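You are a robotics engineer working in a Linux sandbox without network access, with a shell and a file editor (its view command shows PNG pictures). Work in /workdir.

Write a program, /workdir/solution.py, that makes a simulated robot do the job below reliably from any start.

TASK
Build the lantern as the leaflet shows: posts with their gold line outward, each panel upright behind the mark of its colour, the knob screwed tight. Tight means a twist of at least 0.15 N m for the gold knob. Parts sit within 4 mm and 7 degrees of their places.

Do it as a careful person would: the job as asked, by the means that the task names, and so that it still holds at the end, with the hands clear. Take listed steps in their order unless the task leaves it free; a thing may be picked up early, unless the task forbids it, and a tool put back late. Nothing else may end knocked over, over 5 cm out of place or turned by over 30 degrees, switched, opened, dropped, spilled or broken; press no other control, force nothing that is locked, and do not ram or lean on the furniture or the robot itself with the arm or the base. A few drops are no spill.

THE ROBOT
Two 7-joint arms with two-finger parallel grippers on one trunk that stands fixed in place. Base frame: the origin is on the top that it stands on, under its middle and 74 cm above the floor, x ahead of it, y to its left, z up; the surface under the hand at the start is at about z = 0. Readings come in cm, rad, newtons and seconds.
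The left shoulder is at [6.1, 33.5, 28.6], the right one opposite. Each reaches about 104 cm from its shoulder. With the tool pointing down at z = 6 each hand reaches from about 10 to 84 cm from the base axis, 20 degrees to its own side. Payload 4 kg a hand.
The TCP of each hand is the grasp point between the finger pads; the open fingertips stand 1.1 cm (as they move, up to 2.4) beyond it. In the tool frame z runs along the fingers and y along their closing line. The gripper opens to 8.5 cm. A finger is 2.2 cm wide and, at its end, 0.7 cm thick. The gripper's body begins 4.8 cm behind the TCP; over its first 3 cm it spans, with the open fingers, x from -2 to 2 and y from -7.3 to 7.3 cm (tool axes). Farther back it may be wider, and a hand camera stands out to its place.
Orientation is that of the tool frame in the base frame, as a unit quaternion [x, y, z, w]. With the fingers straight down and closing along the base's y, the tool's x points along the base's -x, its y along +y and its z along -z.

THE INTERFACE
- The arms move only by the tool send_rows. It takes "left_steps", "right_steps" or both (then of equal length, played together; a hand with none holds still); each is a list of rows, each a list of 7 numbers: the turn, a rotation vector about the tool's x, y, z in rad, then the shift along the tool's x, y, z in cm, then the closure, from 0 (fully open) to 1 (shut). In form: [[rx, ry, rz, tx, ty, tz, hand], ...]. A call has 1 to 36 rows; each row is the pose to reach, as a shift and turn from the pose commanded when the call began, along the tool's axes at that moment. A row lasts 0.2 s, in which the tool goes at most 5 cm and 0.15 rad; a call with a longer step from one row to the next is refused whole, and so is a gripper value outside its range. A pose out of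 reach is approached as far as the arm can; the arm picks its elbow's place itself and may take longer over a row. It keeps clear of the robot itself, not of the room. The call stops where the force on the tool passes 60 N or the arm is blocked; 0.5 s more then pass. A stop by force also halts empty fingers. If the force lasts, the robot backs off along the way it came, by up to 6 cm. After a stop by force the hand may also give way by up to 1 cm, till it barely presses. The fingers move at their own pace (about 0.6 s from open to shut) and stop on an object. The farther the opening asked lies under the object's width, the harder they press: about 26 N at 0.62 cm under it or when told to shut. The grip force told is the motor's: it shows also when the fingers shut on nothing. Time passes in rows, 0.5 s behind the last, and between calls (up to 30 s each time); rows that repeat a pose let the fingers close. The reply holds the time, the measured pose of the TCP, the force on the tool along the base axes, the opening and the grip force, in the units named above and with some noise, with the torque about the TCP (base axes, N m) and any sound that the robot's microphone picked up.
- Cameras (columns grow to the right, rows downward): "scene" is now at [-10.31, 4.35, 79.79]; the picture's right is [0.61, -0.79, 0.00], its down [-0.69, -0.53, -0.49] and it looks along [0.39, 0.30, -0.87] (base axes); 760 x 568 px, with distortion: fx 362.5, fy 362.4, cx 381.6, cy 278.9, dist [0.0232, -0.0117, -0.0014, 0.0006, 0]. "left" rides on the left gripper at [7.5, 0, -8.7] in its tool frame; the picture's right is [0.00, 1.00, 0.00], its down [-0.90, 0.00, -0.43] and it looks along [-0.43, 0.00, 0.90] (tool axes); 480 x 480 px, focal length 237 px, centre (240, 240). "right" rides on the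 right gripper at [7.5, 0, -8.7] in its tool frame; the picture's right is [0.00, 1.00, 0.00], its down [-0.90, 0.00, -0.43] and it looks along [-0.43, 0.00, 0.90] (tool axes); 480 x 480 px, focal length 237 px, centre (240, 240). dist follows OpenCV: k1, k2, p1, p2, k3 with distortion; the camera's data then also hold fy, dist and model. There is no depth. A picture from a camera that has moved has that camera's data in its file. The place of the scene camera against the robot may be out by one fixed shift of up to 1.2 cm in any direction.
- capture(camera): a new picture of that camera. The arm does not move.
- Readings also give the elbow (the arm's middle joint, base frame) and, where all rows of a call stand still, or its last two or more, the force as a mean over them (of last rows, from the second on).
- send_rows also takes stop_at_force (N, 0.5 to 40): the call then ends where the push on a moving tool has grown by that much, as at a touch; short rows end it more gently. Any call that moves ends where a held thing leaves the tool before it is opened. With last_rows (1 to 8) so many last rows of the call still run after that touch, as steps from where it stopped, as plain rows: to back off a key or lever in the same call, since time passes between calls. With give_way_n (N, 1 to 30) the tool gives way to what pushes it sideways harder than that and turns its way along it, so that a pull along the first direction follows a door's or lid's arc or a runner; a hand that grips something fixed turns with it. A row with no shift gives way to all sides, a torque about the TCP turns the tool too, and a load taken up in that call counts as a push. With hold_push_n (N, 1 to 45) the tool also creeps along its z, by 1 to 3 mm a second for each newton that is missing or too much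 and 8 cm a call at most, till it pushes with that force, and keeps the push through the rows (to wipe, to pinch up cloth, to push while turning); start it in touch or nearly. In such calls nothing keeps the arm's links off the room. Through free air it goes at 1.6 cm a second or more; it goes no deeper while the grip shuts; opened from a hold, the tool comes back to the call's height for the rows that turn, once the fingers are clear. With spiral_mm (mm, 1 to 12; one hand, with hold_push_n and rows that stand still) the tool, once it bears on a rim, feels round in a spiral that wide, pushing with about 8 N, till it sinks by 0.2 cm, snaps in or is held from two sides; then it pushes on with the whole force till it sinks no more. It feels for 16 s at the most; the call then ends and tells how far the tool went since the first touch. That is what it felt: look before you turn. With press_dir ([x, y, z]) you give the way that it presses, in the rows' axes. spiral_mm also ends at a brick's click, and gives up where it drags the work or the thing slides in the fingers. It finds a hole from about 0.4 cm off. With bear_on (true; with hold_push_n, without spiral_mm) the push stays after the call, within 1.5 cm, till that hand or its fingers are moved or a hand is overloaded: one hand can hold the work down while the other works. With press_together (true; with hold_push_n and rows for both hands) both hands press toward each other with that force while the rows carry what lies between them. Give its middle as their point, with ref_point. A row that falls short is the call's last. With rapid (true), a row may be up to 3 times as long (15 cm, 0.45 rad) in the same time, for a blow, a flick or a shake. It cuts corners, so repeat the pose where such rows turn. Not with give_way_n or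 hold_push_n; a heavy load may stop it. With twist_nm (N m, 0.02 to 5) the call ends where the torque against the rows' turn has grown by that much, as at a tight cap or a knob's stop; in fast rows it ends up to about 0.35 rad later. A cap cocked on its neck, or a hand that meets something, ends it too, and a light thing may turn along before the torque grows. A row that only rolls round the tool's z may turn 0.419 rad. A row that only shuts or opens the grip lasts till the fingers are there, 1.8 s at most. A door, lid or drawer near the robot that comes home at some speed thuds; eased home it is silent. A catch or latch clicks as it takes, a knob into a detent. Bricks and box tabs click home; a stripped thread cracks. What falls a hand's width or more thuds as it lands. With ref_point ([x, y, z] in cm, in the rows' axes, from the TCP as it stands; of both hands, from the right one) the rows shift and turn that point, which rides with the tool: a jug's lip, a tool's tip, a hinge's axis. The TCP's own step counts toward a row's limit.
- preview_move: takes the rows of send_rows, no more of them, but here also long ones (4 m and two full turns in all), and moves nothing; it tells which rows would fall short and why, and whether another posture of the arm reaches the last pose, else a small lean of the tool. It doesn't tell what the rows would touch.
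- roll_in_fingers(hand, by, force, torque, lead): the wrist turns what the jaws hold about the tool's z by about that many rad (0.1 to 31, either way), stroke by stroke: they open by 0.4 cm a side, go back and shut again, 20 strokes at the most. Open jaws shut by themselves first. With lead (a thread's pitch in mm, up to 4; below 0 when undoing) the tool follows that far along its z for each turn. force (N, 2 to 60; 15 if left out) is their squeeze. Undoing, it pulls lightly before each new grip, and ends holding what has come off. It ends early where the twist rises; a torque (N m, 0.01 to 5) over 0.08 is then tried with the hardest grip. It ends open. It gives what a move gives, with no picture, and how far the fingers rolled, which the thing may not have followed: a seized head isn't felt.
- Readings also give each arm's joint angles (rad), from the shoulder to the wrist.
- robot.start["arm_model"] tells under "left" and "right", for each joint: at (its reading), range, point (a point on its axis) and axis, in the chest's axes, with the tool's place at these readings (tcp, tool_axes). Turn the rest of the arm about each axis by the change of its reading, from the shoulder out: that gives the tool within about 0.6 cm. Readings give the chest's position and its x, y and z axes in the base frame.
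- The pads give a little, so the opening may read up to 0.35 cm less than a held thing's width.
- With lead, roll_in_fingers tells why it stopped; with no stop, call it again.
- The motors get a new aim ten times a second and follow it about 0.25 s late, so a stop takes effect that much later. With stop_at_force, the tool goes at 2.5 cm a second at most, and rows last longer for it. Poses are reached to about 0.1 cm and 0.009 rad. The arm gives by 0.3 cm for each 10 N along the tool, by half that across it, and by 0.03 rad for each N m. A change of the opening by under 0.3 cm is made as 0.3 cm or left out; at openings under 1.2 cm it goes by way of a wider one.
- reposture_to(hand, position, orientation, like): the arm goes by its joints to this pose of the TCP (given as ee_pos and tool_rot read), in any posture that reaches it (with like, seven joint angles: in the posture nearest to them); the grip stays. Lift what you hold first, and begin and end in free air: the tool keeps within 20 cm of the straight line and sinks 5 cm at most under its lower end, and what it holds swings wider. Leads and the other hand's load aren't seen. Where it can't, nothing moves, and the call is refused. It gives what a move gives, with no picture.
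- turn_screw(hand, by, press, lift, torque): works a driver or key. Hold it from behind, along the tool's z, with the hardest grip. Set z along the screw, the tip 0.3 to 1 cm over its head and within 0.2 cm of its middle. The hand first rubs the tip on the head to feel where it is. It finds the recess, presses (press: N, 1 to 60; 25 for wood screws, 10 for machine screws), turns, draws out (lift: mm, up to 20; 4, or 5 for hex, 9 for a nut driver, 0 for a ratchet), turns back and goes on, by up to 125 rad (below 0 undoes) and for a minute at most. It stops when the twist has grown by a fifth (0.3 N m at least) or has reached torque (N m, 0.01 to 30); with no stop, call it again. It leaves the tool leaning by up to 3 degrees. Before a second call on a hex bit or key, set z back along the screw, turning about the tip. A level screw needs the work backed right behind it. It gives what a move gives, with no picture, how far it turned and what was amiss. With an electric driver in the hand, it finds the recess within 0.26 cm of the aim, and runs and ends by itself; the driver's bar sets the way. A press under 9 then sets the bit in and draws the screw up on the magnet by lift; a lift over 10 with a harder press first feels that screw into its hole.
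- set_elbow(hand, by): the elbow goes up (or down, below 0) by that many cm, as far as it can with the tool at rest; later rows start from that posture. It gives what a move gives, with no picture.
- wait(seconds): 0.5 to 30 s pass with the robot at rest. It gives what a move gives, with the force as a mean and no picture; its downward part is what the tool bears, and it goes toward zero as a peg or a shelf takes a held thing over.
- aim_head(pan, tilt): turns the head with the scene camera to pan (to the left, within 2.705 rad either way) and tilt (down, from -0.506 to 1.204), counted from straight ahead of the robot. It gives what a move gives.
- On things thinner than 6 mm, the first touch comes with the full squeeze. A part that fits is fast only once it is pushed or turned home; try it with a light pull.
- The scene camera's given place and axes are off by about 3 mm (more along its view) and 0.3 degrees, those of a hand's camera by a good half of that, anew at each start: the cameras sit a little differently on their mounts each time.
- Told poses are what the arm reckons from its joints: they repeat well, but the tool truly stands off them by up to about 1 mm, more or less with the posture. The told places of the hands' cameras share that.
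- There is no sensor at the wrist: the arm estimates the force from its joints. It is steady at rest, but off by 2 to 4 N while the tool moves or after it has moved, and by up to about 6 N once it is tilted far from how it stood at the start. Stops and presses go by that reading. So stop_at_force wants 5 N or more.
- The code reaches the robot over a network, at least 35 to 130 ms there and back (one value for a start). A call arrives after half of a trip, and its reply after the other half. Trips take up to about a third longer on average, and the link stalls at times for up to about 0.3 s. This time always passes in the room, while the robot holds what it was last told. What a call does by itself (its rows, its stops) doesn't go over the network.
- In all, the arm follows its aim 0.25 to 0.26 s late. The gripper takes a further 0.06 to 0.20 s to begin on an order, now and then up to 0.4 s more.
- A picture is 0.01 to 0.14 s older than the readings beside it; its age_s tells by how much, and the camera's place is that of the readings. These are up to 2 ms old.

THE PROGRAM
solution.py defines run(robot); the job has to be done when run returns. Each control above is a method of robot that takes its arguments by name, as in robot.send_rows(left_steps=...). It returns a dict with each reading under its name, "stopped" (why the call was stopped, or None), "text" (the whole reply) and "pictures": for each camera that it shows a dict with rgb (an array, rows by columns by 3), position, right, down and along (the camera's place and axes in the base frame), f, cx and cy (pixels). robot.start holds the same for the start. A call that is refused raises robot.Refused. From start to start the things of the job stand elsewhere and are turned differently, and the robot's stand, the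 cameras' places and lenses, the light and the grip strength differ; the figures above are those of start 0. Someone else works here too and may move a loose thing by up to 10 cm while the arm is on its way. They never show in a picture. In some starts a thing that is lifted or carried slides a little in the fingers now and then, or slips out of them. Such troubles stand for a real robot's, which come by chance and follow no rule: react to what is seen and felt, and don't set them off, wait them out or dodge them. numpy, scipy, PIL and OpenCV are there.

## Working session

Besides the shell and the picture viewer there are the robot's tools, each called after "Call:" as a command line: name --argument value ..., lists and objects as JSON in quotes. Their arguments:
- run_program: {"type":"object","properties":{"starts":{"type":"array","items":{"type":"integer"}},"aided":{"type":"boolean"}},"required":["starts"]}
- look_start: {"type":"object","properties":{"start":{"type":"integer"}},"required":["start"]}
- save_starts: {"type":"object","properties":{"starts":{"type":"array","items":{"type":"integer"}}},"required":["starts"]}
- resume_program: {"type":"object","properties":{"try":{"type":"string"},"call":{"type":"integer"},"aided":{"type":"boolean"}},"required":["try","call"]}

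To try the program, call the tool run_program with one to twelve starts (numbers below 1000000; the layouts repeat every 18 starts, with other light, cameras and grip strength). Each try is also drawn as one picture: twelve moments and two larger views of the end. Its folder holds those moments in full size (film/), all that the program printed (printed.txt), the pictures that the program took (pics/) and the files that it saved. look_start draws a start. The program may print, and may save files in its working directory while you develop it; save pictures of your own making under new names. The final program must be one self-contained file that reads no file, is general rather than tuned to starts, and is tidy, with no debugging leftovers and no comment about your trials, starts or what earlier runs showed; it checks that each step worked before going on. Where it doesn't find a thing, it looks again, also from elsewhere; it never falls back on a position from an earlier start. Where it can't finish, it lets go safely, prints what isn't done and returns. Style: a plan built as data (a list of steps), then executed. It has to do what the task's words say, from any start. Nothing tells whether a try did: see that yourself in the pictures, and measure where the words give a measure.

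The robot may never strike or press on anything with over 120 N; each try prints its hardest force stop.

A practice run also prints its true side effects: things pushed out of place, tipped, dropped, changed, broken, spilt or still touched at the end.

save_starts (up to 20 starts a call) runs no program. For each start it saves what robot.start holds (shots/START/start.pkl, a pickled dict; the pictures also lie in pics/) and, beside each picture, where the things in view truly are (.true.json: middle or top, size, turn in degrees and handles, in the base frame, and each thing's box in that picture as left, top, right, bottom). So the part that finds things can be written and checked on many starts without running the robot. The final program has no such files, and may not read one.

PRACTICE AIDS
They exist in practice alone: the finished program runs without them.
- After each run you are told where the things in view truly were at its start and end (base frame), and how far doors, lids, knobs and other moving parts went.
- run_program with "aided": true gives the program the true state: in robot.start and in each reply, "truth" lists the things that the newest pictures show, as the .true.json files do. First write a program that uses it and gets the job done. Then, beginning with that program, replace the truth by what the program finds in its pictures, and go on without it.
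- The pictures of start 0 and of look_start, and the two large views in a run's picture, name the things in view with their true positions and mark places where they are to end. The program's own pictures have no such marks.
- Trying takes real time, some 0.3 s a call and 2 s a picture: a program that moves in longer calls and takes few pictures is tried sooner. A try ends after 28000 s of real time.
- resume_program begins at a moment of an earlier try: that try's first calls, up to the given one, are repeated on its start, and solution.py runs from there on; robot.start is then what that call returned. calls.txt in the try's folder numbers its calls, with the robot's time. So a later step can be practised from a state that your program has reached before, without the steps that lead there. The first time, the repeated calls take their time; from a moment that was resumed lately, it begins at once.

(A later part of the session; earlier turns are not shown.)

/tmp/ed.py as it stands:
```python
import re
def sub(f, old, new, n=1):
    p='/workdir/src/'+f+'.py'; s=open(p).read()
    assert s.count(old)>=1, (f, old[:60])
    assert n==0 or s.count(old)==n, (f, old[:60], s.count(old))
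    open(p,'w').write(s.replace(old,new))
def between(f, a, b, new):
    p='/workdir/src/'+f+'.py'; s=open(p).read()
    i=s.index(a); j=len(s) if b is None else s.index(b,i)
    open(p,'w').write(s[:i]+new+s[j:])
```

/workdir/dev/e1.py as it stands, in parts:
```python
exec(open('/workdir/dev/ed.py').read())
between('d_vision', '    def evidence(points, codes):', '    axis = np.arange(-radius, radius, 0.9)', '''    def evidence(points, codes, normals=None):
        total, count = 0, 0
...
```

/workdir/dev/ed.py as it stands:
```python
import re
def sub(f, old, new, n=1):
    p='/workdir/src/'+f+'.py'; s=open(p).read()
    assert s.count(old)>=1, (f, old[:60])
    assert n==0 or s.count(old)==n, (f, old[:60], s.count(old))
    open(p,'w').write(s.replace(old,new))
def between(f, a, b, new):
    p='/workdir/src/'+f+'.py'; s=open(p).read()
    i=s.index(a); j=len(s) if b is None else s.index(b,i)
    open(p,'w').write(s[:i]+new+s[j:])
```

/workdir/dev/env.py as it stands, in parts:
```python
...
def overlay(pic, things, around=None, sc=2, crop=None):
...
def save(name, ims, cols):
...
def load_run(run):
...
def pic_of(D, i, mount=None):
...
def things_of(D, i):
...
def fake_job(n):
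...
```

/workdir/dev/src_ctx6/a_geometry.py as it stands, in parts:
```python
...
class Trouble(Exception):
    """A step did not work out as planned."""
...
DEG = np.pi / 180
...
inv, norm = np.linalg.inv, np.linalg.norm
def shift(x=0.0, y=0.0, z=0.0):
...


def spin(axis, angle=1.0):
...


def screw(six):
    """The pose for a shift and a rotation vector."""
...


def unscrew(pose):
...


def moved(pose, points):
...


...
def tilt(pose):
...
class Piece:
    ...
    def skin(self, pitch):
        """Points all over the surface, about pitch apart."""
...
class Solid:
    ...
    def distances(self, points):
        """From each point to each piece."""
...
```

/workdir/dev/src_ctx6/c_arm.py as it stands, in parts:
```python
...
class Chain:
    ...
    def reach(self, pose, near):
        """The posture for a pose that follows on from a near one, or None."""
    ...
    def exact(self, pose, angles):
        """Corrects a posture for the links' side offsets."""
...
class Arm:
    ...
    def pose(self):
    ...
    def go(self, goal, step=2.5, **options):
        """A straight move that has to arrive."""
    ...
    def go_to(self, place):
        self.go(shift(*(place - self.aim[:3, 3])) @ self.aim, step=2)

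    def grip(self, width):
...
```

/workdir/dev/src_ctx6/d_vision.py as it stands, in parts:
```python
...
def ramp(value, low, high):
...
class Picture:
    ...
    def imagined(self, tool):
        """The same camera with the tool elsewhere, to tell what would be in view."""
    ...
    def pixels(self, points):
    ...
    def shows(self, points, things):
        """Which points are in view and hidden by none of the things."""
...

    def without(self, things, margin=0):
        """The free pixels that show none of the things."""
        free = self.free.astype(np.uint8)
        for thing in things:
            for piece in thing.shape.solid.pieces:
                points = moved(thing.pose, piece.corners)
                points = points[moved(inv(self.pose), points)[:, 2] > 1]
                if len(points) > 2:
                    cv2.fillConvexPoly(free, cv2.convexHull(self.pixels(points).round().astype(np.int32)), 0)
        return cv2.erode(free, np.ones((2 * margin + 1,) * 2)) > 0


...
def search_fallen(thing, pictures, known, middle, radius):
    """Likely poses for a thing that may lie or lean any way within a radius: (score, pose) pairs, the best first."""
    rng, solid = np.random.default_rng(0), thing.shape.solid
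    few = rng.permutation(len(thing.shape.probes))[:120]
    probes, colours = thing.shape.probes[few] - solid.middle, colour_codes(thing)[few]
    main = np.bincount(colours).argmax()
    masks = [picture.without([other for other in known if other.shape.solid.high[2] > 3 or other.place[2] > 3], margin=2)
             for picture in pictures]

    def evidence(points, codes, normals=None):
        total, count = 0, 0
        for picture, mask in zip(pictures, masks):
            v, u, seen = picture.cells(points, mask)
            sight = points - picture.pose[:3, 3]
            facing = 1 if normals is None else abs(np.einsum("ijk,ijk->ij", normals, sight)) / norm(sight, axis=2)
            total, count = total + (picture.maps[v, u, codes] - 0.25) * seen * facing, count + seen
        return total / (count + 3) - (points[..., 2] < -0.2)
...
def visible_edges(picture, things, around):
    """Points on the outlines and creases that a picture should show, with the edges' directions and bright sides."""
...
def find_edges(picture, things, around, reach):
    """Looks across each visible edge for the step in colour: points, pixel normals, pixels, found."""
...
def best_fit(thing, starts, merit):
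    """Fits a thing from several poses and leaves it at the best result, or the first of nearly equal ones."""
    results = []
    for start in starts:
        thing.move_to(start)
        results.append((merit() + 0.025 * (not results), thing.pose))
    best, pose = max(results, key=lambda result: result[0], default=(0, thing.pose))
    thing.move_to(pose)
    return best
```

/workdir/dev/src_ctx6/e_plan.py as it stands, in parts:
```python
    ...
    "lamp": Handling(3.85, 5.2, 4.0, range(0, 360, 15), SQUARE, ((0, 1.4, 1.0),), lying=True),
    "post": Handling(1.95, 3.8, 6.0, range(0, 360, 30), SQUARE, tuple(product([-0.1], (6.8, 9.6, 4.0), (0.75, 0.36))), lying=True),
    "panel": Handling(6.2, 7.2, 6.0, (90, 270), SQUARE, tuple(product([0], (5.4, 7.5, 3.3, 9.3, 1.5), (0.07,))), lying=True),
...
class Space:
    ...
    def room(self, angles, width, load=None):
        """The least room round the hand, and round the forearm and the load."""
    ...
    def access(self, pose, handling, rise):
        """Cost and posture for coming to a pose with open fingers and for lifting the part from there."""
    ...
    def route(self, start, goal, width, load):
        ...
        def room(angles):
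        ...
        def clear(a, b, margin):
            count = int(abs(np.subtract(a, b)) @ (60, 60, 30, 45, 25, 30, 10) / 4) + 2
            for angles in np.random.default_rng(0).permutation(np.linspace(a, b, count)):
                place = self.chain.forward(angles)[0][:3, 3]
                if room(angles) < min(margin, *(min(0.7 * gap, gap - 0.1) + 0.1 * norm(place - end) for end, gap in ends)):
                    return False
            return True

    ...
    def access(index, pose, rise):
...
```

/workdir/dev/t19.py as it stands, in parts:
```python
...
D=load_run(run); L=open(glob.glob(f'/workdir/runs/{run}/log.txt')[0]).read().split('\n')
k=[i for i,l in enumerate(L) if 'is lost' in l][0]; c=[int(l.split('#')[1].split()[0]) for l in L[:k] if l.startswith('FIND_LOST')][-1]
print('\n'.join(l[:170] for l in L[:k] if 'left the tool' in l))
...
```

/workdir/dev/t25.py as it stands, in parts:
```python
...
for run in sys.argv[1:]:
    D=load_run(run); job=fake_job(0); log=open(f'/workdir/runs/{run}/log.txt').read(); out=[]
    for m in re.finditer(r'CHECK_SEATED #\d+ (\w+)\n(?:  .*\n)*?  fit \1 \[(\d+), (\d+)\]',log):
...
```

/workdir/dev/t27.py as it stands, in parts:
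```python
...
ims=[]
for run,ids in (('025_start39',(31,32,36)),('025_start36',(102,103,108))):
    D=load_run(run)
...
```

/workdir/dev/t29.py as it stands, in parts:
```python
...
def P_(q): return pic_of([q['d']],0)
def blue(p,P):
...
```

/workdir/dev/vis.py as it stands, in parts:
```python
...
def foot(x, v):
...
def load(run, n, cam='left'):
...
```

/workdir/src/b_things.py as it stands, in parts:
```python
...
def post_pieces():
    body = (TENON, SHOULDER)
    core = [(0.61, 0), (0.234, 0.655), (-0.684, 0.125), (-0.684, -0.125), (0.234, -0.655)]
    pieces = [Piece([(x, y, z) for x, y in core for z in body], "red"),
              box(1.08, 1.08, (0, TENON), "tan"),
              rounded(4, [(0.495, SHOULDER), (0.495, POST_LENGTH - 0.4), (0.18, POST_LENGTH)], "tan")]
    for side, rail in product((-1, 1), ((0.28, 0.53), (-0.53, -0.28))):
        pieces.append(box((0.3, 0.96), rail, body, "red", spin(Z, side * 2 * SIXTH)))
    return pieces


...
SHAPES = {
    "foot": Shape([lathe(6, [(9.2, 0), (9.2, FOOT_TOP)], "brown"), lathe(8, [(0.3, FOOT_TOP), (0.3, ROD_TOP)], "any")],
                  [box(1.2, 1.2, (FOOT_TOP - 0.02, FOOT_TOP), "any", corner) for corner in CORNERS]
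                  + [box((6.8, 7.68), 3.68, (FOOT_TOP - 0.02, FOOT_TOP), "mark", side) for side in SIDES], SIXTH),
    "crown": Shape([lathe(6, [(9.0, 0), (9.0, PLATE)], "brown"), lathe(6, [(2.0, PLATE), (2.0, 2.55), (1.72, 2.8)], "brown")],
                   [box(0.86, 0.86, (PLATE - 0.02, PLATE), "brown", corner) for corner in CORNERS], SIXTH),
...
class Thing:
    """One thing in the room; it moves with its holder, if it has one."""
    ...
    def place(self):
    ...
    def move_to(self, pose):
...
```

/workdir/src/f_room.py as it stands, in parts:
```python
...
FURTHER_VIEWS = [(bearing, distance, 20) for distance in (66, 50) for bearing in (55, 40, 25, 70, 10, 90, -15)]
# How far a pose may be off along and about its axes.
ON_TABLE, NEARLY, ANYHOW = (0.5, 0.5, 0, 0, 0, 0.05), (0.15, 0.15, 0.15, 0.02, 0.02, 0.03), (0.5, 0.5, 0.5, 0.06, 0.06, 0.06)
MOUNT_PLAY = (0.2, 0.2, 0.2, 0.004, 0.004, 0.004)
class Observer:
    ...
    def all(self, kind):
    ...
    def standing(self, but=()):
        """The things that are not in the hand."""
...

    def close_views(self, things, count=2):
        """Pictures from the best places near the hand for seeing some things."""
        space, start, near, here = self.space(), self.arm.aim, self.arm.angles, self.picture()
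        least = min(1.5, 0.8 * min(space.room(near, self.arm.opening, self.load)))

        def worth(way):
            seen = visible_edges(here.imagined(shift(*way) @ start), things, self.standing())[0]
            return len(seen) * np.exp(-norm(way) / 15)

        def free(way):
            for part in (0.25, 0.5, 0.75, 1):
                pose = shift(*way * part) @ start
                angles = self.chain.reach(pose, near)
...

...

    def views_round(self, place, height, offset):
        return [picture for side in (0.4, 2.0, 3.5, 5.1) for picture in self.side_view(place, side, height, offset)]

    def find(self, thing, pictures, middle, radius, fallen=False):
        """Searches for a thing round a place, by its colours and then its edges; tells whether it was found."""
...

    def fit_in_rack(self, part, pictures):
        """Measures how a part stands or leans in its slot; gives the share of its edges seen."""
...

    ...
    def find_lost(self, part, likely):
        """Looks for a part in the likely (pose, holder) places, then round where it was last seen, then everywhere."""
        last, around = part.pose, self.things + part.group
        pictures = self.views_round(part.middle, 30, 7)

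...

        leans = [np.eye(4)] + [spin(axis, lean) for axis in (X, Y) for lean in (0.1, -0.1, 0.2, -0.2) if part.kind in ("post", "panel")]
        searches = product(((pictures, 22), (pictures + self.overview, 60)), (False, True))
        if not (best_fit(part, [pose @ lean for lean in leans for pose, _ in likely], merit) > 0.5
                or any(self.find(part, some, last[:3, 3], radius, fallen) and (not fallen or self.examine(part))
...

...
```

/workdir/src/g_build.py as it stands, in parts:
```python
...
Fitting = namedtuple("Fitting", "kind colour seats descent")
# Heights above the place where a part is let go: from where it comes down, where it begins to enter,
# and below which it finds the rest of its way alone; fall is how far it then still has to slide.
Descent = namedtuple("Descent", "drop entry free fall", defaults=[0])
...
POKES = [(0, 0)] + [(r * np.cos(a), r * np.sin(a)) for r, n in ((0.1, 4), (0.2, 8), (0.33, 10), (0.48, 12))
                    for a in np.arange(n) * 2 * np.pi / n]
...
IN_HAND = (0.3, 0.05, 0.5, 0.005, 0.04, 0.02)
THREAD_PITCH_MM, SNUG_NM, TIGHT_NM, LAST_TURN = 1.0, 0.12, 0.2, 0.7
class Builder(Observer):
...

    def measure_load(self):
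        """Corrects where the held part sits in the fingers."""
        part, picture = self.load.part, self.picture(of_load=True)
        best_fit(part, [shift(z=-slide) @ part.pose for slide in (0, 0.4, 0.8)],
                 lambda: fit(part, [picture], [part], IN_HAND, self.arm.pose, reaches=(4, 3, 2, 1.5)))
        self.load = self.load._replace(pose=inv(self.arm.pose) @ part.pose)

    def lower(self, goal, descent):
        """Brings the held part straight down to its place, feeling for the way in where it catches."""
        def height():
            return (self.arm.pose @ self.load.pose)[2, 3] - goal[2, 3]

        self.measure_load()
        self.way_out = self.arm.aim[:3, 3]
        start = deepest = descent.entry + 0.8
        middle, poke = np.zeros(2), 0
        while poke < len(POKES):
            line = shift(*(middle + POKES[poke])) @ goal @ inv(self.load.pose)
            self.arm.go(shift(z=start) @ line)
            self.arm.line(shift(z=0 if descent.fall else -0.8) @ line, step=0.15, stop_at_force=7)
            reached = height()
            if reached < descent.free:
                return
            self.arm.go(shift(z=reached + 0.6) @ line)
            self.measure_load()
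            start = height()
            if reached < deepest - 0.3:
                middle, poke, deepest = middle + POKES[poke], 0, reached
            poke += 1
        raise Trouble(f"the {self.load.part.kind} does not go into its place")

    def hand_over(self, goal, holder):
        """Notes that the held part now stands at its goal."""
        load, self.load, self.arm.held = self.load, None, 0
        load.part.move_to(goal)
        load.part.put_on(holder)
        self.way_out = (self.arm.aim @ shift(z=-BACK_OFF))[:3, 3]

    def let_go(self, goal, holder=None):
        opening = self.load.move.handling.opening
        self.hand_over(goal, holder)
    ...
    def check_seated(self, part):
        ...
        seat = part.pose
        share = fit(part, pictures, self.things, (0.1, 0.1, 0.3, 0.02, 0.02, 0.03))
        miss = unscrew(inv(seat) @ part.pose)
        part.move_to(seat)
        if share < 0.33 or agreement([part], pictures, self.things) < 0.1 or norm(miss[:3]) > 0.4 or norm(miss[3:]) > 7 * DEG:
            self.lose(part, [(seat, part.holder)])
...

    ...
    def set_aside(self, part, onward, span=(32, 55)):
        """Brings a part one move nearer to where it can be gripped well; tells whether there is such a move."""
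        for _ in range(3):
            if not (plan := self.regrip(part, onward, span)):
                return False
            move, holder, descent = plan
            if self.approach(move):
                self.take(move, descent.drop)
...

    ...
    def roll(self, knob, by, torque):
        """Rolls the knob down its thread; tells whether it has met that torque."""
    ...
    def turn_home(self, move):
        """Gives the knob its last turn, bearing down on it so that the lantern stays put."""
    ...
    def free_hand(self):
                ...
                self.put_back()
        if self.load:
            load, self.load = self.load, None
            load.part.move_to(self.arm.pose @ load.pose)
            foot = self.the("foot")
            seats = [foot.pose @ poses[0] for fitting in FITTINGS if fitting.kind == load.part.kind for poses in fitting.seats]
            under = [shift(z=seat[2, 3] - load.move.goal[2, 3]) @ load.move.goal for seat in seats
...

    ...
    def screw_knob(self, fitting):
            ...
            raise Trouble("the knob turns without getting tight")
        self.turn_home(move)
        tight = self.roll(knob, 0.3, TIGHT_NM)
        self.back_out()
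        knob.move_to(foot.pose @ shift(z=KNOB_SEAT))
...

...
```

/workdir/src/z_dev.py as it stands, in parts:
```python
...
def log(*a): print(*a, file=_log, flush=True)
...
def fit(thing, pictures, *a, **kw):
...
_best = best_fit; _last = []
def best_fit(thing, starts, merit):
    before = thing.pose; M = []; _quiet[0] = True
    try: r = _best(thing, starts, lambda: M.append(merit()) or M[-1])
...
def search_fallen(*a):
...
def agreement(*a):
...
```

View /workdir/dev/o.png

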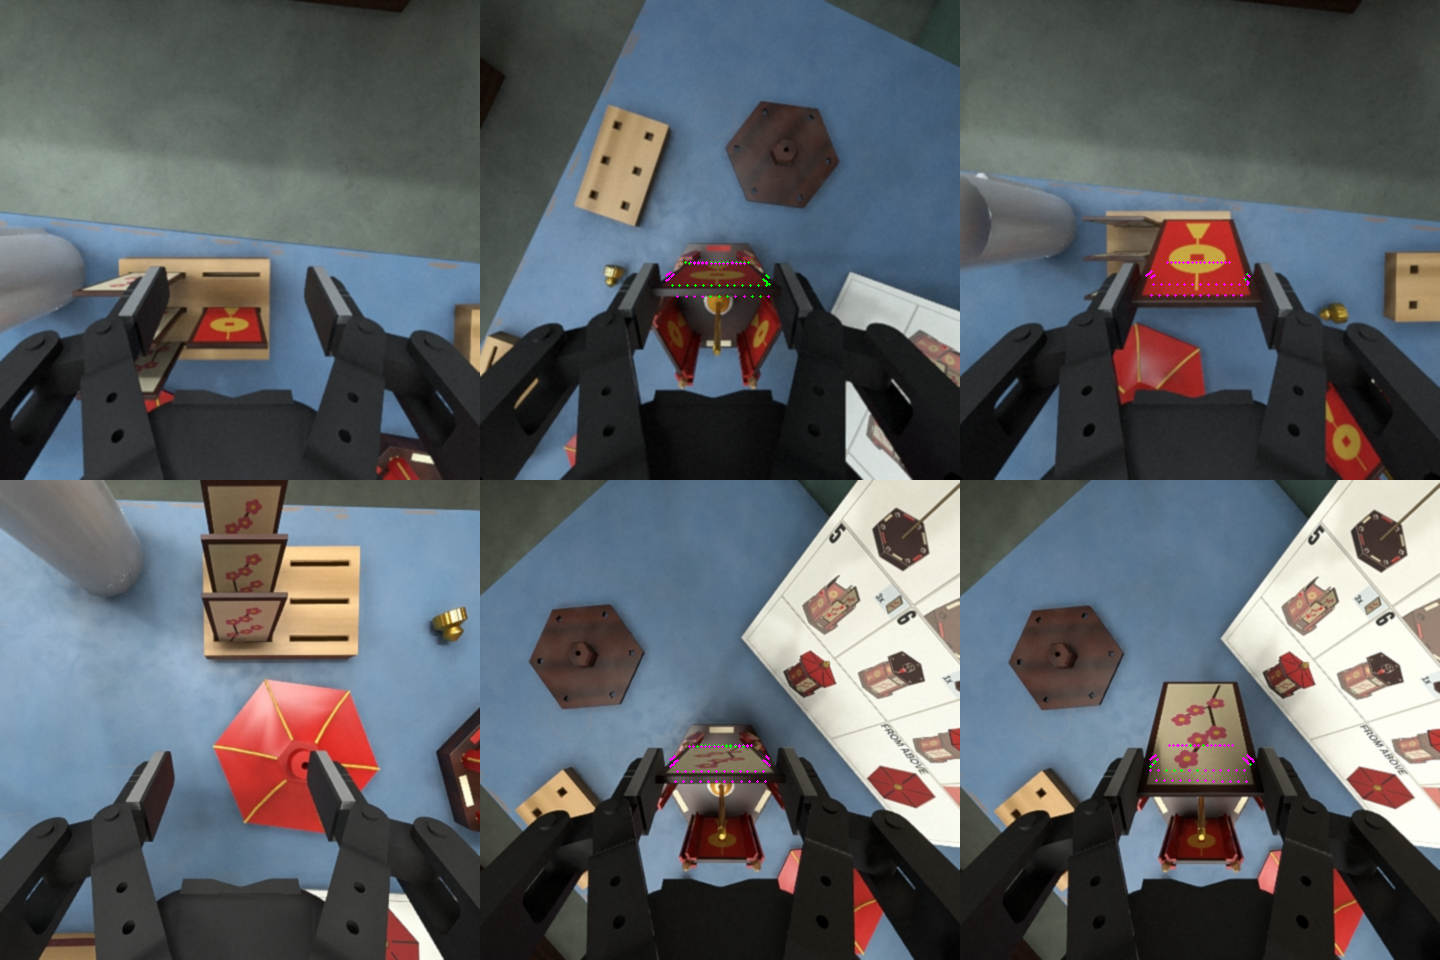

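```bash
cd /workdir; cat > dev/t31.py <<'EOF'
exec(open('/workdir/dev/env.py').read())
for run,i in (('025_start53',95),('025_start47',102)):
    D=load_run(run); T=things_of(D,i); part=T[D[i]['load']]; way=(D[i+1]['tool']-D[i]['tool'])[:3,3]; foot=[t for t in T if t.kind=='foot'][0]
    rod=moved(foot.pose,np.c_[np.zeros((60,2)),np.linspace(2,19.7,60)])
    print(way.round(1),[round(part.shape.solid.distances(moved(inv(shift(*way*k)@part.pose),rod)).min()-.3,1) for k in np.linspace(0,1,17)])
EOF
python dev/t31.py; grep -B2 "TROUBLE check_seated" runs/025_start47/log.txt | grep agree; sed -n '/^SCREW_KNOB/,$p' runs/025_start47/log.txt | grep "^   #\|^[A-Z]\|TROUBLE\|pinch" | cut -c1-330
cat > dev/t32.py <<'EOF'
import sys; sys.argv=sys.argv[:1]
exec(open('/workdir/dev/t29.py').read().split("if __name__")[0])
R=[]
for e in S:
    for q in e['pics'][:3]:
        p=P_(q); tool=q['d']['tool']; P=tool@e['prior']@shift(z=-.1)
        if blue(p,P)<.95 or not q['t']: continue
        part=Thing('post',P); e0=q['t']['centre']-part.middle; M=[]
        def merit(): M.append(fit(part,[p],[part],IN_HAND,tool,reaches=(4,3,2,1.5))); return M[-1]
        s=best_fit(part,[shift(z=k)@P for k in (0,.35,-.4,-.8)],merit)
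        fx=np.cross(tool[:3,1],Z); d=part.place-P[:3,3]; err=q['t']['centre']-part.middle
        R.append((np.degrees(np.arcsin(tool[2,0])),s,d@fx,d@tool[:3,1],d[2],err@fx,err[2]))
        if e0[2]>.17 or abs(err[2])>.2: print(e['run'],q['i'],'%.2f'%e0[2],np.round(M,2),np.round(R[-1],2))
        break
R=np.array(R)
for l in np.unique(R[:,0].round()): r=R[R[:,0].round()==l]; print(l,len(r),np.nanmedian(r,0)[1:],np.nanstd(r,0)[1:])
EOF
python dev/t32.py
```

```text
[ -6.  -14.9   0. ] [np.float64(5.8), np.float64(4.8), np.float64(3.8), np.float64(2.7), np.float64(1.7), np.float64(0.7), np.float64(-0.3), np.float64(0.3), np.float64(1.3), np.float64(2.3), np.float64(3.3), np.float64(4.3), np.float64(5.3), np.float64(6.3), np.float64(7.3), np.float64(8.3), np.float64(9.3)]
[-15.  -6.   0.] [np.float64(5.6), np.float64(4.7), np.float64(3.7), np.float64(2.8), np.float64(1.8), np.float64(0.8), np.float64(-0.1), np.float64(0.1), np.float64(1.0), np.float64(2.0), np.float64(2.9), np.float64(3.9), np.float64(4.9), np.float64(5.8), np.float64(6.8), np.float64(7.8), np.float64(8.7)]
  agree panel 0.02
SCREW_KNOB #610 knob
SET_ASIDE #610 knob
  pinch knob t1387 w 2.77 lean 90
LOWER #623
   #626 send t1406 [38.48 56.25 2.77] e [0.05 0.02 0.86] F [2 3 -1] w 2.77 TOUCH
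SET_ASIDE #632 knob
  pinch knob t1433 w 2.81 lean -45
LOWER #644
   #647 send t1450 [37.48 58.23 2.67] e [0.03 -0.02 0.57] F [1 -2 2] w 2.81 TOUCH
  pinch knob t1481 w 2.81 lean 0
LOWER #673
   #676 send t1505 [57.64 51.23 22.48] e [-0.07 0.01 0.89] F [2 2 1] w 2.81 TOUCH
   #677 roll t1554 [57.60 51.25 22.28] e  F [-0 0 2] w 4.21 fingers rolled: 12.566 strokes: 5
   #678 roll t1613 [57.64 51.23 22.06] e  F [2 -1 -1] w 4.21 fingers rolled: 12.566 strokes: 6
   #679 roll t1668 [57.67 51.24 21.88] e  F [1 0 -1] w 4.1 fingers rolled: 10.751 strokes: 6 stopped: the twist at the wrist rose to the torque asked for
TURN_HOME #679
   #680 send t1670 [57.67 51.25 21.88] e [0.00 0.01 0.00] F [1 0 -1] w 4.56
   #681 send t1673 [57.71 51.26 21.87] e [0.04 0.02 -0.01] F [1 1 1] w 4.56
   #682 send t1675 [57.71 51.25 21.90] e [0.04 0.01 0.02] F [2 1 0] w 2.73
  pinch knob t1675 w 2.73 lean 0
   #683 send t1680 [57.76 51.21 21.53] e  F [-0 -1 9] w 2.81
   #684 send t1682 [57.76 51.21 21.53] e [0.00 0.00 0.00] F [0 0 1] w 4.6
   #685 roll t1695 [57.76 51.18 21.51] e  F [2 1 -1] w 4.17 fingers rolled: 0.297 strokes: 2
CHECK_SEATED #686 knob
  TROUBLE screw_knob the knob is not tight yet
RECOVER #690
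SCREW_KNOB #707 knob
   #716 roll t1771 [57.59 51.29 21.87] e  F [2 2 1] w 4.17 fingers rolled: 0.0 strokes: 2 stopped: the twist at the wrist rose to the torque asked for
TURN_HOME #716
   #717 send t1772 [57.59 51.29 21.86] e [0.00 0.00 -0.01] F [2 2 1] w 4.68
   #718 send t1774 [57.59 51.29 21.86] e [0.00 0.00 -0.01] F [2 2 1] w 2.77
  pinch knob t1774 w 2.77 lean 0
   #719 send t1779 [57.68 51.31 21.39] e  F [-1 0 9] w 2.69
   #720 send t1781 [57.68 51.31 21.38] e [0.00 0.00 -0.01] F [1 2 1] w 4.6
   #721 roll t1793 [57.69 51.30 21.41] e  F [0 1 -2] w 4.1 fingers rolled: 0.017 strokes: 2 stopped: the twist at the wrist rose to the torque asked for
CHECK_SEATED #722 knob
END mount [-0.001 -0.075 -0.159 -0.005 -0.001 -0.001] cpu 234 wall 1126
021_start10 28 0.21 [0.43 0.69 0.35 0.33] [17.95  0.69  0.    0.01  0.41  0.02 -0.2 ]
021_start11 46 -0.04 [0.49 0.52 0.37 0.37] [17.97  0.52  0.07  0.06  0.2   0.02 -0.24]
021_start11 55 0.09 [0.52 0.56 0.46 0.44] [ 9.95  0.56  0.06 -0.04  0.44  0.1  -0.35]
021_start11 63 -0.00 [0.41 0.47 0.38 0.32] [ 0.11  0.47  0.07 -0.02  0.33  0.1  -0.33]
021_start13 48 0.45 [0.35 0.4  0.35 0.45] [18.01  0.45  0.31 -0.01 -0.78 -0.02  1.23]
021_start13 57 0.21 [0.32 0.39 0.25 0.39] [17.9   0.39  0.21 -0.01  0.33  0.12 -0.12]
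021_start13 74 0.22 [0.72 0.71 0.64 0.54] [ 0.11  0.74  0.31 -0.05  0.14 -0.2   0.08]
021_start14 64 0.25 [0.4  0.63 0.4  0.42] [18.07  0.63  0.08 -0.    0.38 -0.04 -0.13]
021_start15 37 0.21 [0.69 0.7  0.6  0.62] [10.22  0.71  0.04 -0.05  0.11 -0.02  0.1 ]
021_start15 71 0.34 [0.69 0.66 0.56 0.52] [ 9.88  0.71 -0.01  0.02  0.35  0.04 -0.01]
021_start2 28 -0.01 [0.64 0.67 0.62 0.35] [17.99  0.67  0.05 -0.03  0.22 -0.01 -0.23]
021_start2 64 0.03 [0.67 0.68 0.77 0.42] [17.96  0.77  0.09 -0.04 -0.19 -0.16  0.22]
021_start2 72 0.26 [0.61 0.83 0.56 0.53] [-17.97   0.83   0.16  -0.04   0.32  -0.05  -0.06]
021_start4 55 0.02 [0.53 0.56 0.49 0.48] [10.21  0.56  0.13 -0.06  0.32  0.   -0.3 ]
021_start5 37 0.05 [0.77 0.75 0.82 0.39] [17.86  0.82  0.08  0.06 -0.17 -0.13  0.22]
021_start5 46 0.07 [0.74 0.7  0.78 0.34] [18.    0.78  0.06 -0.01 -0.14 -0.11  0.21]
021_start5 72 0.42 [0.72 0.79 0.7  0.55] [-0.2   0.79  0.03 -0.04  0.58  0.02 -0.16]
021_start6 61 0.06 [0.69 0.68 0.72 0.32] [18.14  0.72  0.02 -0.03 -0.24 -0.03  0.3 ]
022_start35 67 -0.01 [0.49 0.48 0.55 0.52] [10.01  0.55  0.33  0.02 -0.69 -0.34  0.68]
025_start36 101 0.27 [0.71 0.73 0.54 0.48] [-9.98  0.74  0.19  0.02  0.31 -0.05 -0.04]
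025_start43 69 0.07 [0.67 0.72 0.73 0.41] [18.01  0.73  0.11 -0.05 -0.16 -0.08  0.23]
025_start47 28 0.01 [0.68 0.62 0.65 0.59] [ 9.8   0.71  0.03 -0.03  0.28  0.04 -0.26]
025_start47 46 0.08 [0.66 0.6  0.69 0.35] [17.97  0.69  0.14 -0.01 -0.15 -0.2   0.23]
025_start49 55 0.03 [0.73 0.72 0.75 0.33] [17.9   0.75  0.23 -0.04 -0.22 -0.13  0.25]
-25.0 1 [ 0.8    0.273  0.023  0.13  -0.032 -0.101] [0. 0. 0. 0. 0. 0.]
-18.0 8 [ 0.784  0.169  0.012  0.106 -0.029 -0.067] [0.083 0.09  0.041 0.085 0.093 0.038]
-10.0 4 [ 0.695  0.211  0.019  0.129 -0.055 -0.032] [0.027 0.04  0.051 0.108 0.022 0.088]
0.0 5 [ 0.741  0.089 -0.045  0.141 -0.046 -0.035] [0.113 0.116 0.012 0.226 0.099 0.161]
10.0 28 [ 0.67   0.12  -0.037  0.082 -0.039 -0.025] [0.095 0.077 0.054 0.191 0.086 0.177]
18.0 58 [ 0.683  0.091 -0.003  0.008 -0.061  0.024] [0.083 0.067 0.032 0.161 0.066 0.194]
```

```bash
cd /workdir; cat > dev/t33.py <<'EOF'
exec(open('/workdir/dev/env.py').read())
import os, collections
if not os.path.exists('/workdir/dev/seated.pkl'):
  S=[]
  for f in sorted(glob.glob('/workdir/runs/02[25]_*')):
    D=load_run(f.split('/')[-1]); calls=[int(l.split('#')[1].split()[0]) for l in open(f+'/log.txt') if l.startswith('CHECK_SEATED') and 'post' in l]
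    for c in calls:
        ids=[i for i,d in enumerate(D) if c<d['call']<=c+5 and d['load'] is None][:2]
        S.append([D[i] for i in ids])
  pickle.dump(S,open('/workdir/dev/seated.pkl','wb'))
S=pickle.load(open('/workdir/dev/seated.pkl','rb')); G=collections.defaultdict(list); Zs=[]
for D in S:
    T=things_of(D,0); P=[pic_of(D,i) for i in range(len(D))]; foot=[t for t in T if t.kind=='foot'][0]
    posts=[t for t in foot.load if t.kind=='post']
    fit(foot,P,T,ON_TABLE,shift(*foot.middle),members=[foot])
    for part in posts:
      for p in P:
        pt,n,px,ok=find_edges(p,[part],T,2.5)
        if not len(pt): continue
        loc=moved(inv(part.pose),pt); along=visible_edges(p,[part],T)[1]@part.pose[:3,:3]; r=((px-p.pixels(pt))*n).sum(1)
        up=((p.pixels(pt+.01*Z)-p.pixels(pt))*n).sum(1)*100
        for l,a,ri,u,o in zip(loc,along,r,up,ok):
            if o and abs(a[2])<.1 and abs(u)>4: G['h z=%.2f'%l[2]].append(ri/u)
            if o and abs(a[2])>.1:
                rad=np.r_[l[:2],0]/norm(l[:2]); q=moved(part.pose,l); w=((p.pixels(q+.01*part.pose[:3,:3]@rad)-p.pixels(q))@(px[0]*0+n[np.all(loc==l,1)][0]))*100
                if abs(w)>6: G['v %.2f %.2f'%(l[0],abs(l[1])) if abs(a[2])>.99 else 'cone'].append(ri/w)
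for k in sorted(G):
    if len(G[k])>20: print(k,len(G[k]),np.percentile(G[k],[25,50,75]))
EOF
python dev/t33.py
```

```text
cone 623 [-0.041 -0.     0.043]
h z=1.40 345 [0.03  0.087 0.137]
h z=12.35 3881 [0.016 0.089 0.152]
h z=13.20 413 [-0.089 -0.019  0.05 ]
h z=13.60 433 [0.019 0.068 0.127]
v -0.02 1.10 8656 [-0.091 -0.057 -0.015]
v -0.24 0.97 4760 [-0.014  0.028  0.087]
v -0.35 0.35 738 [-0.032  0.013  0.061]
v -0.72 0.69 6247 [-0.022  0.041  0.11 ]
v -0.94 0.57 6690 [-0.109 -0.073 -0.035]
v 0.35 0.35 613 [-0.022  0.015  0.066]
v 0.61 0.00 2874 [0.016 0.062 0.105]
```

```bash
cd /workdir; sed -i 's/((0.28, 0.53), (-0.53, -0.28))/((0.25, 0.44), (-0.44, -0.25))/; s/box((0.3, 0.96), rail/box((0.3, 0.97), rail/; s/core = \[(0.61, 0), (0.234, 0.655), (-0.684, 0.125), (-0.684, -0.125), (0.234, -0.655)\]/core = [(0.65, 0), (0.234, 0.655), (-0.684, 0.125), (-0.684, -0.125), (0.234, -0.655)]/' src/b_things.py; python dev/t33.py; python dev/t29.py | tail -7
```

```text
cone 624 [-0.042 -0.001  0.042]
h z=1.40 286 [-0.046  0.028  0.121]
h z=12.35 3385 [-0.067  0.05   0.122]
h z=13.20 414 [-0.087 -0.019  0.051]
h z=13.60 436 [0.02  0.07  0.125]
v -0.10 1.06 8430 [-0.07  -0.028  0.04 ]
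v -0.27 0.97 4635 [-0.012  0.037  0.094]
v -0.35 0.35 738 [-0.032  0.013  0.061]
v -0.68 0.12 2041 [-0.207 -0.141 -0.008]
v -0.68 0.13 433 [-0.188 -0.104 -0.014]
v -0.70 0.72 6395 [-0.035  0.025  0.107]
v -0.87 0.62 7044 [-0.065 -0.025  0.031]
v 0.23 0.65 208 [-0.056  0.089  0.134]
v 0.23 0.66 782 [-0.116  0.072  0.142]
v 0.35 0.35 614 [-0.02   0.014  0.068]
v 0.65 0.00 2922 [-0.011  0.033  0.076]
104
-25.0 1 [ 0.534  0.224  0.082  0.155  0.059 -0.124] [0. 0. 0. 0. 0. 0.]
-18.0 8 [ 0.52   0.156  0.005  0.204  0.125 -0.106] [0.038 0.101 0.03  0.086 0.1   0.116]
-10.0 4 [ 0.512  0.118 -0.012  0.2    0.107 -0.115] [0.04  0.095 0.052 0.069 0.044 0.051]
0.0 5 [0.541 0.102 0.016 0.226 0.126 0.05 ] [0.09  0.066 0.013 0.124 0.128 0.18 ]
10.0 28 [ 0.547  0.073  0.019  0.163  0.007 -0.107] [0.082 0.093 0.052 0.131 0.099 0.14 ]
18.0 58 [ 0.561  0.099 -0.001  0.022 -0.053 -0.004] [0.073 0.063 0.023 0.05  0.063 0.092]
```

```bash
cd /workdir; cp dev/src_ctx6/b_things.py /tmp/b_old.py; sed -i 's/((0.25, 0.44), (-0.44, -0.25))/((0.28, 0.53), (-0.53, -0.28))/; s/box((0.3, 0.97), rail/box((0.3, 0.96), rail/; s/core = \[(0.65, 0)/core = [(0.61, 0)/' src/b_things.py; cat > dev/t34.py <<'EOF'
exec(open('/workdir/dev/env.py').read())
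import os, collections
S=[]
for f in sorted(glob.glob('/workdir/runs/02[125]_*')):
    if not os.path.exists(f+'/pics.pkl'): continue
    D=load_run(f.split('/')[-1]); ep=None
    for i,d in enumerate(D):
        if d['load'] is None or d['things'][d['load']][0] in('post','foot'): ep=None; continue
        k,P,_,col=d['things'][d['load']]
        if tilt(P)>.3: continue
        if ep is None: ep=dict(run=f[-11:].strip('/_'),kind=k,colour=col,prior=inv(d['tool'])@P,pics=[]); S.append(ep)
        c=[t for t in d['truth'] if t['name'].endswith(k)]; mid=moved(P,SHAPES[k].solid.middle)
        t=min(c,key=lambda t:norm(mid-t['centre'])) if c else None
        if len(ep['pics'])<4: ep['pics'].append(dict(i=i,d={k:d[k] for k in('data','tool','width','mount')}|dict(truth=[]),t=t,P=P))
pickle.dump(S,open('/workdir/dev/loads.pkl','wb')); G=collections.defaultdict(list)
for e in S:
    q=next((q for q in e['pics'] if q['t']),None)
    if not q: continue
    tool=q['d']['tool']; P=tool@e['prior']; err=q['t']['centre']-moved(P,SHAPES[e['kind']].solid.middle); fx=np.cross(tool[:3,1],Z)
    r=(err@fx,err@tool[:3,1],err[2],q['t']['tilt']); G[e['kind']].append(r)
    if abs(r[2])>.2 or abs(r[0])>.3 or r[3]>3: print(e['run'],e['kind'],q['i'],'lean %.0f'%np.degrees(np.arcsin(tool[2,0])),np.round(r,2))
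for k,v in G.items(): print(k,len(v),np.median(v,0),np.std(v,0))
EOF
python dev/t34.py
```

```text
021_start10 panel 97 lean -25 [ 0.04 -0.   -0.21  1.  ]
021_start10 panel 136 lean -25 [ 0.37 -0.05 -0.49  4.  ]
021_start11 panel 100 lean -25 [-0.34  0.07  0.    0.  ]
021_start13 panel 111 lean -25 [ 0.3   0.01 -0.03  0.  ]
021_start13 crown 126 lean -24 [-0.15 -0.02 -0.71  1.  ]
021_start14 panel 104 lean -25 [ 0.33  0.03 -0.    0.  ]
021_start4 panel 86 lean -18 [ 0.33 -0.05  0.06  0.  ]
021_start6 knob 195 lean 45 [-0.   -0.03  0.22  2.  ]
021_start8 lamp 37 lean -40 [-0.17  0.03 -0.7   1.  ]
021_start8 panel 123 lean -25 [ 0.36 -0.07 -0.6   2.  ]
022_start25 lamp 30 lean 26 [-0.25  0.22  0.2   5.  ]
022_start25 panel 112 lean 10 [ 0.36 -0.06 -0.06  3.  ]
022_start25 panel 119 lean -25 [0.53 0.04 0.11 6.  ]
022_start35 panel 106 lean -25 [0.33 0.04 0.04 3.  ]
022_start35 panel 114 lean 18 [ 0.3  -0.07 -0.04  2.  ]
025_start43 lamp 19 lean 24 [-0.37  0.2   0.12  6.  ]
lamp 26 [-0.012 -0.002  0.006  0.   ] [0.129 0.072 0.151 1.474]
panel 98 [ 0.058 -0.005  0.01   0.   ] [0.161 0.047 0.094 1.23 ]
crown 11 [-0.013  0.011 -0.     0.   ] [0.077 0.045 0.209 0.287]
roof 16 [0.016 0.    0.016 0.   ] [0.066 0.041 0.037 0.   ]
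knob 11 [-0.008 -0.007  0.01   0.   ] [0.058 0.028 0.07  0.881]
```

```bash
cd /workdir; for f in runs/0{10,11,20,21,22,25}_*; do [ -f $f/log.txt ] && awk -v f=${f#runs/} '/^ASSEMBLE|^SCREW|^PLACE|^SET_ASIDE/{k=$3;n[k]++} /pinch/{t=$3} /left the tool/{print f,k,n[k],t,$2,$3,$4,$5,$6, ($0~/thud/?"thud":"")}' $f/log.txt; done; ls -d runs/0{10,11,20,21,22,25}_* | wc -l
```

```text
020_start12 post 2  repo t241 [55.94 58.33 23.00] thud
021_start1 post 1  send t199 [54.06 75.70 28.78] 
021_start10 post 5  send t427 [52.71 69.54 29.22] 
021_start13 roof 2  send t974 [35.65 27.07 8.03] 
021_start15 panel 7  send t1101 [35.46 51.59 14.57] 
021_start16 post 2  send t239 [49.68 79.70 23.93] 
021_start16 post 4  repo t384 [61.23 62.53 32.09] thud
022_start21 post 1  send t200 [47.49 73.97 13.31] 
022_start21 post 2  send t257 [51.05 70.49 13.87] 
022_start29 post 4  repo t365 [40.98 69.56 34.63] thud
025_start36 post 4 t460 repo t468 [26.33 61.10 32.57] thud
39
```

```bash
cd /workdir; cat > /tmp/e.py <<'EOF'
exec(open('/workdir/dev/ed.py').read())
between('f_room', '    def close_views(self, things, count=2):', '    def views_round(', '''    def glances(self, worth, count, of_load=False):
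        """A picture from here, and from those free places near by where an imagined picture is worth the most."""
        space, start, near, here = self.space(), self.arm.aim, self.arm.angles, self.picture(of_load)
        least = min(1.5, 0.8 * min(space.room(near, self.arm.opening, self.load)))

        def free(way):
            for step in np.linspace(way, 0, int(norm(way)), endpoint=False):
                pose = shift(*step) @ start
                angles = self.chain.reach(pose, near)
                if angles is None or min(space.room(self.chain.exact(pose, angles), self.arm.opening, self.load)) < least:
                    return False
            return True

        ways = []
        for way in sorted(GLANCES, key=lambda way: -worth(here.imagined(shift(*way) @ start)) * np.exp(-norm(way) / 15)):
            if len(ways) < count and all(norm(way - other) > 5.5 for other in ways) and free(way):
                ways.append(way)
        pictures = [here]
        for way in filter(np.any, ways):
            self.arm.go(shift(*way) @ start)
            pictures.append(self.picture(of_load))
            self.arm.go(start)
        return pictures

    def close_views(self, things):
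        return self.glances(lambda picture: len(visible_edges(picture, things, self.standing())[0]), 2)

    def load_view(self):
        """A picture of the held part with the bare table behind it, as if taken from here."""
        points = np.concatenate([moved(self.load.pose, self.load.part.shape.skin[::3]) + way for way in (X, -X, Y, -Y)])

        def bare(picture):
            eye = picture.pose[:3, 3]
            rays = moved(inv(picture.eye), points) @ picture.pose[:3, :3].T
            behind = eye + rays * eye[2] / np.maximum(-rays[:, 2:], 1)
            return picture.shows(behind, self.standing()).mean() ** 3

        return self.glances(bare, 1, of_load=True)[-1].imagined(self.arm.pose)

''')
sub('f_room', '''# How far a pose may be off''', '''GLANCES = np.array(list(product((0, 6, -6, 15, -15), (0, 6, -6, 15, -15), (0, 5))))
# How far a pose may be off''')
sub('f_room', "(0.15, 0.15, 0.15, 0.02, 0.02, 0.03)", "(0.12, 0.12, 0.3, 0.02, 0.02, 0.03)")
sub('f_room', '''        if self.load:
            self.load.part.move_to(self.arm.pose @ self.load.pose)
            if not of_load:
                picture.free = picture.without([self.load.part], margin=4)
''', '''        if self.load and not of_load:
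            self.load.part.move_to(self.arm.pose @ self.load.pose)
            picture.free = picture.without([self.load.part], margin=4)
''')
sub('f_room', '''    def fit_in_rack(self, part, pictures):''', '''    def evidence(self, part, pictures):
        """Fits a part that is nearly where it is believed to be; tells how well its edges and colours bear that out."""
        around = self.standing(part.group) + part.group
        share = fit(part, pictures, around, NEARLY, shift(*part.middle), reaches=(4, 3, 2, 1.5), members=[part])
        return share + agreement([part], pictures, around) / 2

    def fit_in_rack(self, part, pictures):''')
between('f_room', '''        last, around = part.pose, self.things + part.group
        pictures = self.views_round(part.middle, 30, 7)''', '        leans = [np.eye(4)]', '''        last, pictures = part.pose, self.views_round(part.middle, 30, 7)
''')
sub('f_room', "for pose, _ in likely], merit) > 0.5", "for pose, _ in likely], lambda: self.evidence(part, pictures)) > 0.75")
sub('e_plan', "@ (60, 60, 30, 45, 25, 30, 10) / 4) + 2", "@ (60, 60, 30, 45, 25, 30, 10) / 2.5) + 2")
sub('e_plan', "tuple(product([-0.1], (6.8, 9.6, 4.0), (0.75, 0.36)))", "tuple(product([-0.1], (6.8, 9.6, 4.0, 11.4, 2.3), (0.75, 0.36)))")
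sub('d_vision', '''    def without(self, things, margin=0):
        """The free pixels that show none of the things."""''', '''    def without(self, things, margin=0, above=0):
        """The free pixels that show none of the things, their pieces that end below some height left out."""''')
sub('d_vision', "                if len(points) > 2:\n", "                if len(points) > 2 and points[:, 2].max() > above:\n")
sub('d_vision', '''    masks = [picture.without([other for other in known if other.shape.solid.high[2] > 3 or other.place[2] > 3], margin=2)
             for picture in pictures]
''', '''    masks = [picture.without(known, margin=2, above=3) for picture in pictures]
''')
sub('d_vision', '''def best_fit(thing, starts, merit):
    """Fits a thing from several poses and leaves it at the best result, or the first of nearly equal ones."""''', '''def best_fit(thing, starts, merit, favour=0.025):
    """Fits a thing from several poses and leaves it at the best result; the first start is favoured."""''')
sub('d_vision', "merit() + 0.025 * (not results)", "merit() + favour * (not results)")
between('g_build', '    def measure_load(self):', '    def hand_over(', '''    def measure_load(self):
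        """Corrects where the held part sits in the fingers; a change as small as the picture's blur is half believed."""
        part, picture, tool = self.load.part, self.load_view(), self.arm.pose
        before = tool @ self.load.pose

        def merit():
            return fit(part, [picture], [part], IN_HAND, tool, reaches=(5, 3, 2, 1.5))

        if best_fit(part, [shift(z=-slide) @ before for slide in (0, 0.4, 0.8)], merit, favour=0.1) < 0.42:
            swings = [tool @ spin(Y, swing * DEG) @ self.load.pose for swing in range(-40, 41, 3)]
            best_fit(part, [part.pose] + swings, merit, favour=0.2)
        change = unscrew(inv(before) @ part.pose)
        part.move_to(before @ screw(change * (0.5 + 0.5 * ramp(norm(change[:3]), 0.15, 0.4))))
        self.load = self.load._replace(pose=inv(tool) @ part.pose)

    def lower(self, goal, descent):
        """Brings the held part straight down to its place, feeling for the way in where it catches."""
        self.way_out = above = self.arm.aim[:3, 3]
        start = deepest = descent.entry + 0.8
        middle, poke, near_top = np.zeros(2), 0, True
        while poke < len(POKES):
            if near_top:
                self.measure_load()
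            line = shift(*(middle + POKES[poke])) @ goal @ inv(self.load.pose)
            if (norm(unscrew(inv(line) @ self.arm.aim)[3:]) > 0.12
                    and self.space().access(line, self.load.move.handling, descent.drop)[1] is None):
                raise Trouble(f"the {self.load.part.kind} has turned in the fingers")
            self.arm.go(shift(*line[:2, 3] - self.arm.aim[:2, 3]) @ self.arm.aim if near_top else self.arm.aim)
            self.arm.go(shift(z=start) @ line)
            self.arm.line(shift(z=0 if descent.fall else -0.8) @ line, step=0.1, stop_at_force=7)
            reached = (self.arm.pose @ self.load.pose)[2, 3] - goal[2, 3]
            if reached < descent.free:
                return
            self.arm.go(shift(z=reached + 0.6) @ line)
            if descent.rim and abs(reached - descent.entry) < 1:
                self.load = self.load._replace(pose=inv(line) @ shift(z=descent.entry - reached) @ line @ self.load.pose)
                reached = descent.entry
            if near_top := reached > descent.entry - 1.5:
                self.arm.go_to(above)
            start = descent.entry + 0.8 if near_top else reached + 0.6
            if reached < deepest - 0.3:
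                middle, poke, deepest = middle + POKES[poke], 0, reached
            poke += 1
        raise Trouble(f"the {self.load.part.kind} does not go into its place")

''')
sub('g_build', '''        share = fit(part, pictures, self.things, (0.1, 0.1, 0.3, 0.02, 0.02, 0.03))
''', '''        evidence = self.evidence(part, pictures)
''')
sub('g_build', "if share < 0.33 or agreement([part], pictures, self.things) < 0.1 or norm", "if evidence < 0.45 or norm")
sub('g_build', '''        self.turn_home(move)
        tight = self.roll(knob, 0.3, TIGHT_NM)
''', '''        for _ in range(3):
            self.turn_home(move)
            if tight := self.roll(knob, 0.3, TIGHT_NM):
                break
''')
EOF
python /tmp/e.py; grep -n "Descent" src/g_build.py
```

```text
7:Descent = namedtuple("Descent", "drop entry free fall", defaults=[0])
9:ON_TO_TOP, INTO_RACK = Descent(3, 0, 0.7), Descent(12.5, 1.6, 0.8)
395:LAMP = Fitting("lamp", None, [turns(shift(z=FOOT_TOP), 18)], Descent(20, ROD_TOP - FOOT_TOP, 1.5))
396:POST = Fitting("post", None, [[corner @ shift(z=FOOT_TOP - TENON)] for corner in CORNERS], Descent(5, TENON, 0.7))
398:                    Descent(10, 8.2, 3.0, 4.0))
400:CROWN = Fitting("crown", None, [turns(shift(z=CROWN_SEAT), 6)], Descent(9.5, ROD_TOP - CROWN_SEAT, 0.4))
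401:ROOF = Fitting("roof", None, [turns(shift(z=ROOF_SEAT), 6)], Descent(7.5, ROD_TOP - ROOF_SEAT, 0.6))
```

```bash
cd /workdir; cat > /tmp/e.py <<'EOF'
exec(open('/workdir/dev/ed.py').read())
between('g_build', '    def lower(self, goal, descent):', '    def hand_over(', '''    def lower(self, goal, descent):
        """Brings the held part straight down to its place, feeling for the way in where it catches."""
        self.way_out = self.arm.aim[:3, 3]
        reached = deepest = descent.entry + 0.2
        middle, poke = np.zeros(2), 0
        while poke < len(POKES):
            if reached > descent.entry - 1.5:
                self.arm.go_to(self.way_out)
                self.measure_load()
                reached = max(reached, descent.entry + 0.2)
            line = shift(*(middle + POKES[poke])) @ goal @ inv(self.load.pose)
            if (norm(unscrew(inv(line) @ self.arm.aim)[3:]) > 0.12
                    and self.space().access(line, self.load.move.handling, descent.drop)[1] is None):
                raise Trouble(f"the {self.load.part.kind} has turned in the fingers")
            self.arm.go(shift(z=reached + 0.6) @ line)
            self.arm.line(shift(z=0 if descent.fall else -0.8) @ line, step=0.1, stop_at_force=7)
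            reached = (self.arm.pose @ self.load.pose)[2, 3] - goal[2, 3]
            if reached < descent.free:
                return
            self.arm.go(shift(z=reached + 0.6) @ line)
            if -0.45 < reached - descent.entry < 1:
                self.load = self.load._replace(pose=inv(line) @ shift(z=descent.entry - reached) @ line @ self.load.pose)
                reached = descent.entry
            if reached < deepest - 0.5:
                middle, poke, deepest = middle + POKES[poke], 0, reached
            poke += 1
        raise Trouble(f"the {self.load.part.kind} does not go into its place")

''')
sub('c_arm', '''        self.go(shift(*(place - self.aim[:3, 3])) @ self.aim, step=2)
''', '''        if norm(way := place - self.aim[:3, 3]) > 0.01:
            self.go(shift(*way) @ self.aim, step=2)
''')
sub('g_build', '''# Heights above the place where a part is let go: from where it comes down, where it begins to enter,
# and below which it finds the rest of its way alone; fall is how far it then still has to slide.''', '''# Heights above the place where a part is let go: from where it comes down, where it meets the rim if it
# misses, and below which it finds the rest of its way alone; fall is how far it then still has to slide.''')
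EOF
python /tmp/e.py; cat > dev/t35.py <<'EOF'
# fallen post on the foot
import sys; sys.argv=sys.argv[:1]
exec(open('/workdir/dev/env.py').read())
for run,n,ids in (('025_start39',3,None),('025_start36',0,(73,74,75,76)),('025_start36',0,(90,91,92,93))):
    D=load_run(run); job=fake_job(n)
    if ids is None:
        c=[int(l.split('#')[1].split()[0]) for l in open(f'/workdir/runs/{run}/log.txt') if l.startswith('FIND_LOST')][0]
        ids=[i for i,d in enumerate(D) if d['call']>c][:4]
    job.things=things_of(D,ids[0]); P=[pic_of(D,i) for i in ids]; part=Thing('post',np.eye(4))
    t=[t for p in P for t in p.truth if t['name'].endswith('post') and t['tilt']>20][0]; print(ids,t['centre'],t['yaw'],t['tilt'])
    r=search_fallen(part,P,job.things,np.array(t['centre'])+(3,-2,0),22)
    print([(round(s,2),moved(p,part.shape.solid.middle).round(1),p[:3,2].round(1)) for s,p in r[:3]])
    print(job.find(part,P,np.array(t['centre'])+(3,-2,0),22,True),part.middle,part.pose[:3,2])
    save(f'o{n}{ids[0]}.png',[overlay(p,[part],job.things+[part],sc=2,crop=(np.array(t['centre']),90)) for p in P],4)
import glob; save('o.png',[cv2.imread(f)[...,::-1] for f in sorted(glob.glob('/workdir/dev/o[03][0-9]*.png'))],1)
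EOF
rm -f dev/o[03][0-9]*.png; python dev/t35.py
```

```text
[55, 56, 57, 58] [54.5, 50.3, 2.8] -105.0 90
[(np.float64(0.24), array([54.7, 50. ,  2.6]), array([ 1. , -0.3,  0.1])), (np.float64(0.24), array([54.8, 50. ,  2.8]), array([ 1. , -0.3,  0.1])), (np.float64(0.24), array([54.8, 50. ,  2.8]), array([ 1. , -0.3,  0. ]))]
True [54.399 50.163  2.837] [ 0.968 -0.253  0.004]
(73, 74, 75, 76) [25.7, 51.9, 2.7] 7.0 90
[(np.float64(0.18), array([26.1, 51.5,  2.6]), array([ 0.1, -1. ,  0.1])), (np.float64(0.17), array([26. , 51.4,  2.3]), array([ 0.1, -1. ,  0. ])), (np.float64(0.17), array([25.9, 51.9,  3. ]), array([-0.2,  1. , -0.2]))]
True [25.75  51.757  2.766] [-0.128  0.992 -0.003]
(90, 91, 92, 93) [25.7, 51.9, 2.7] 7.0 90
[(np.float64(0.21), array([25.9, 52. ,  2.6]), array([-0.2,  1. ,  0. ])), (np.float64(0.21), array([25.9, 52. ,  2.8]), array([-0.2,  1. ,  0. ])), (np.float64(0.2), array([25.9, 52.1,  2.6]), array([-0.2,  1. ,  0.1]))]
True [25.766 51.752  2.692] [-0.127  0.992  0.002]
```

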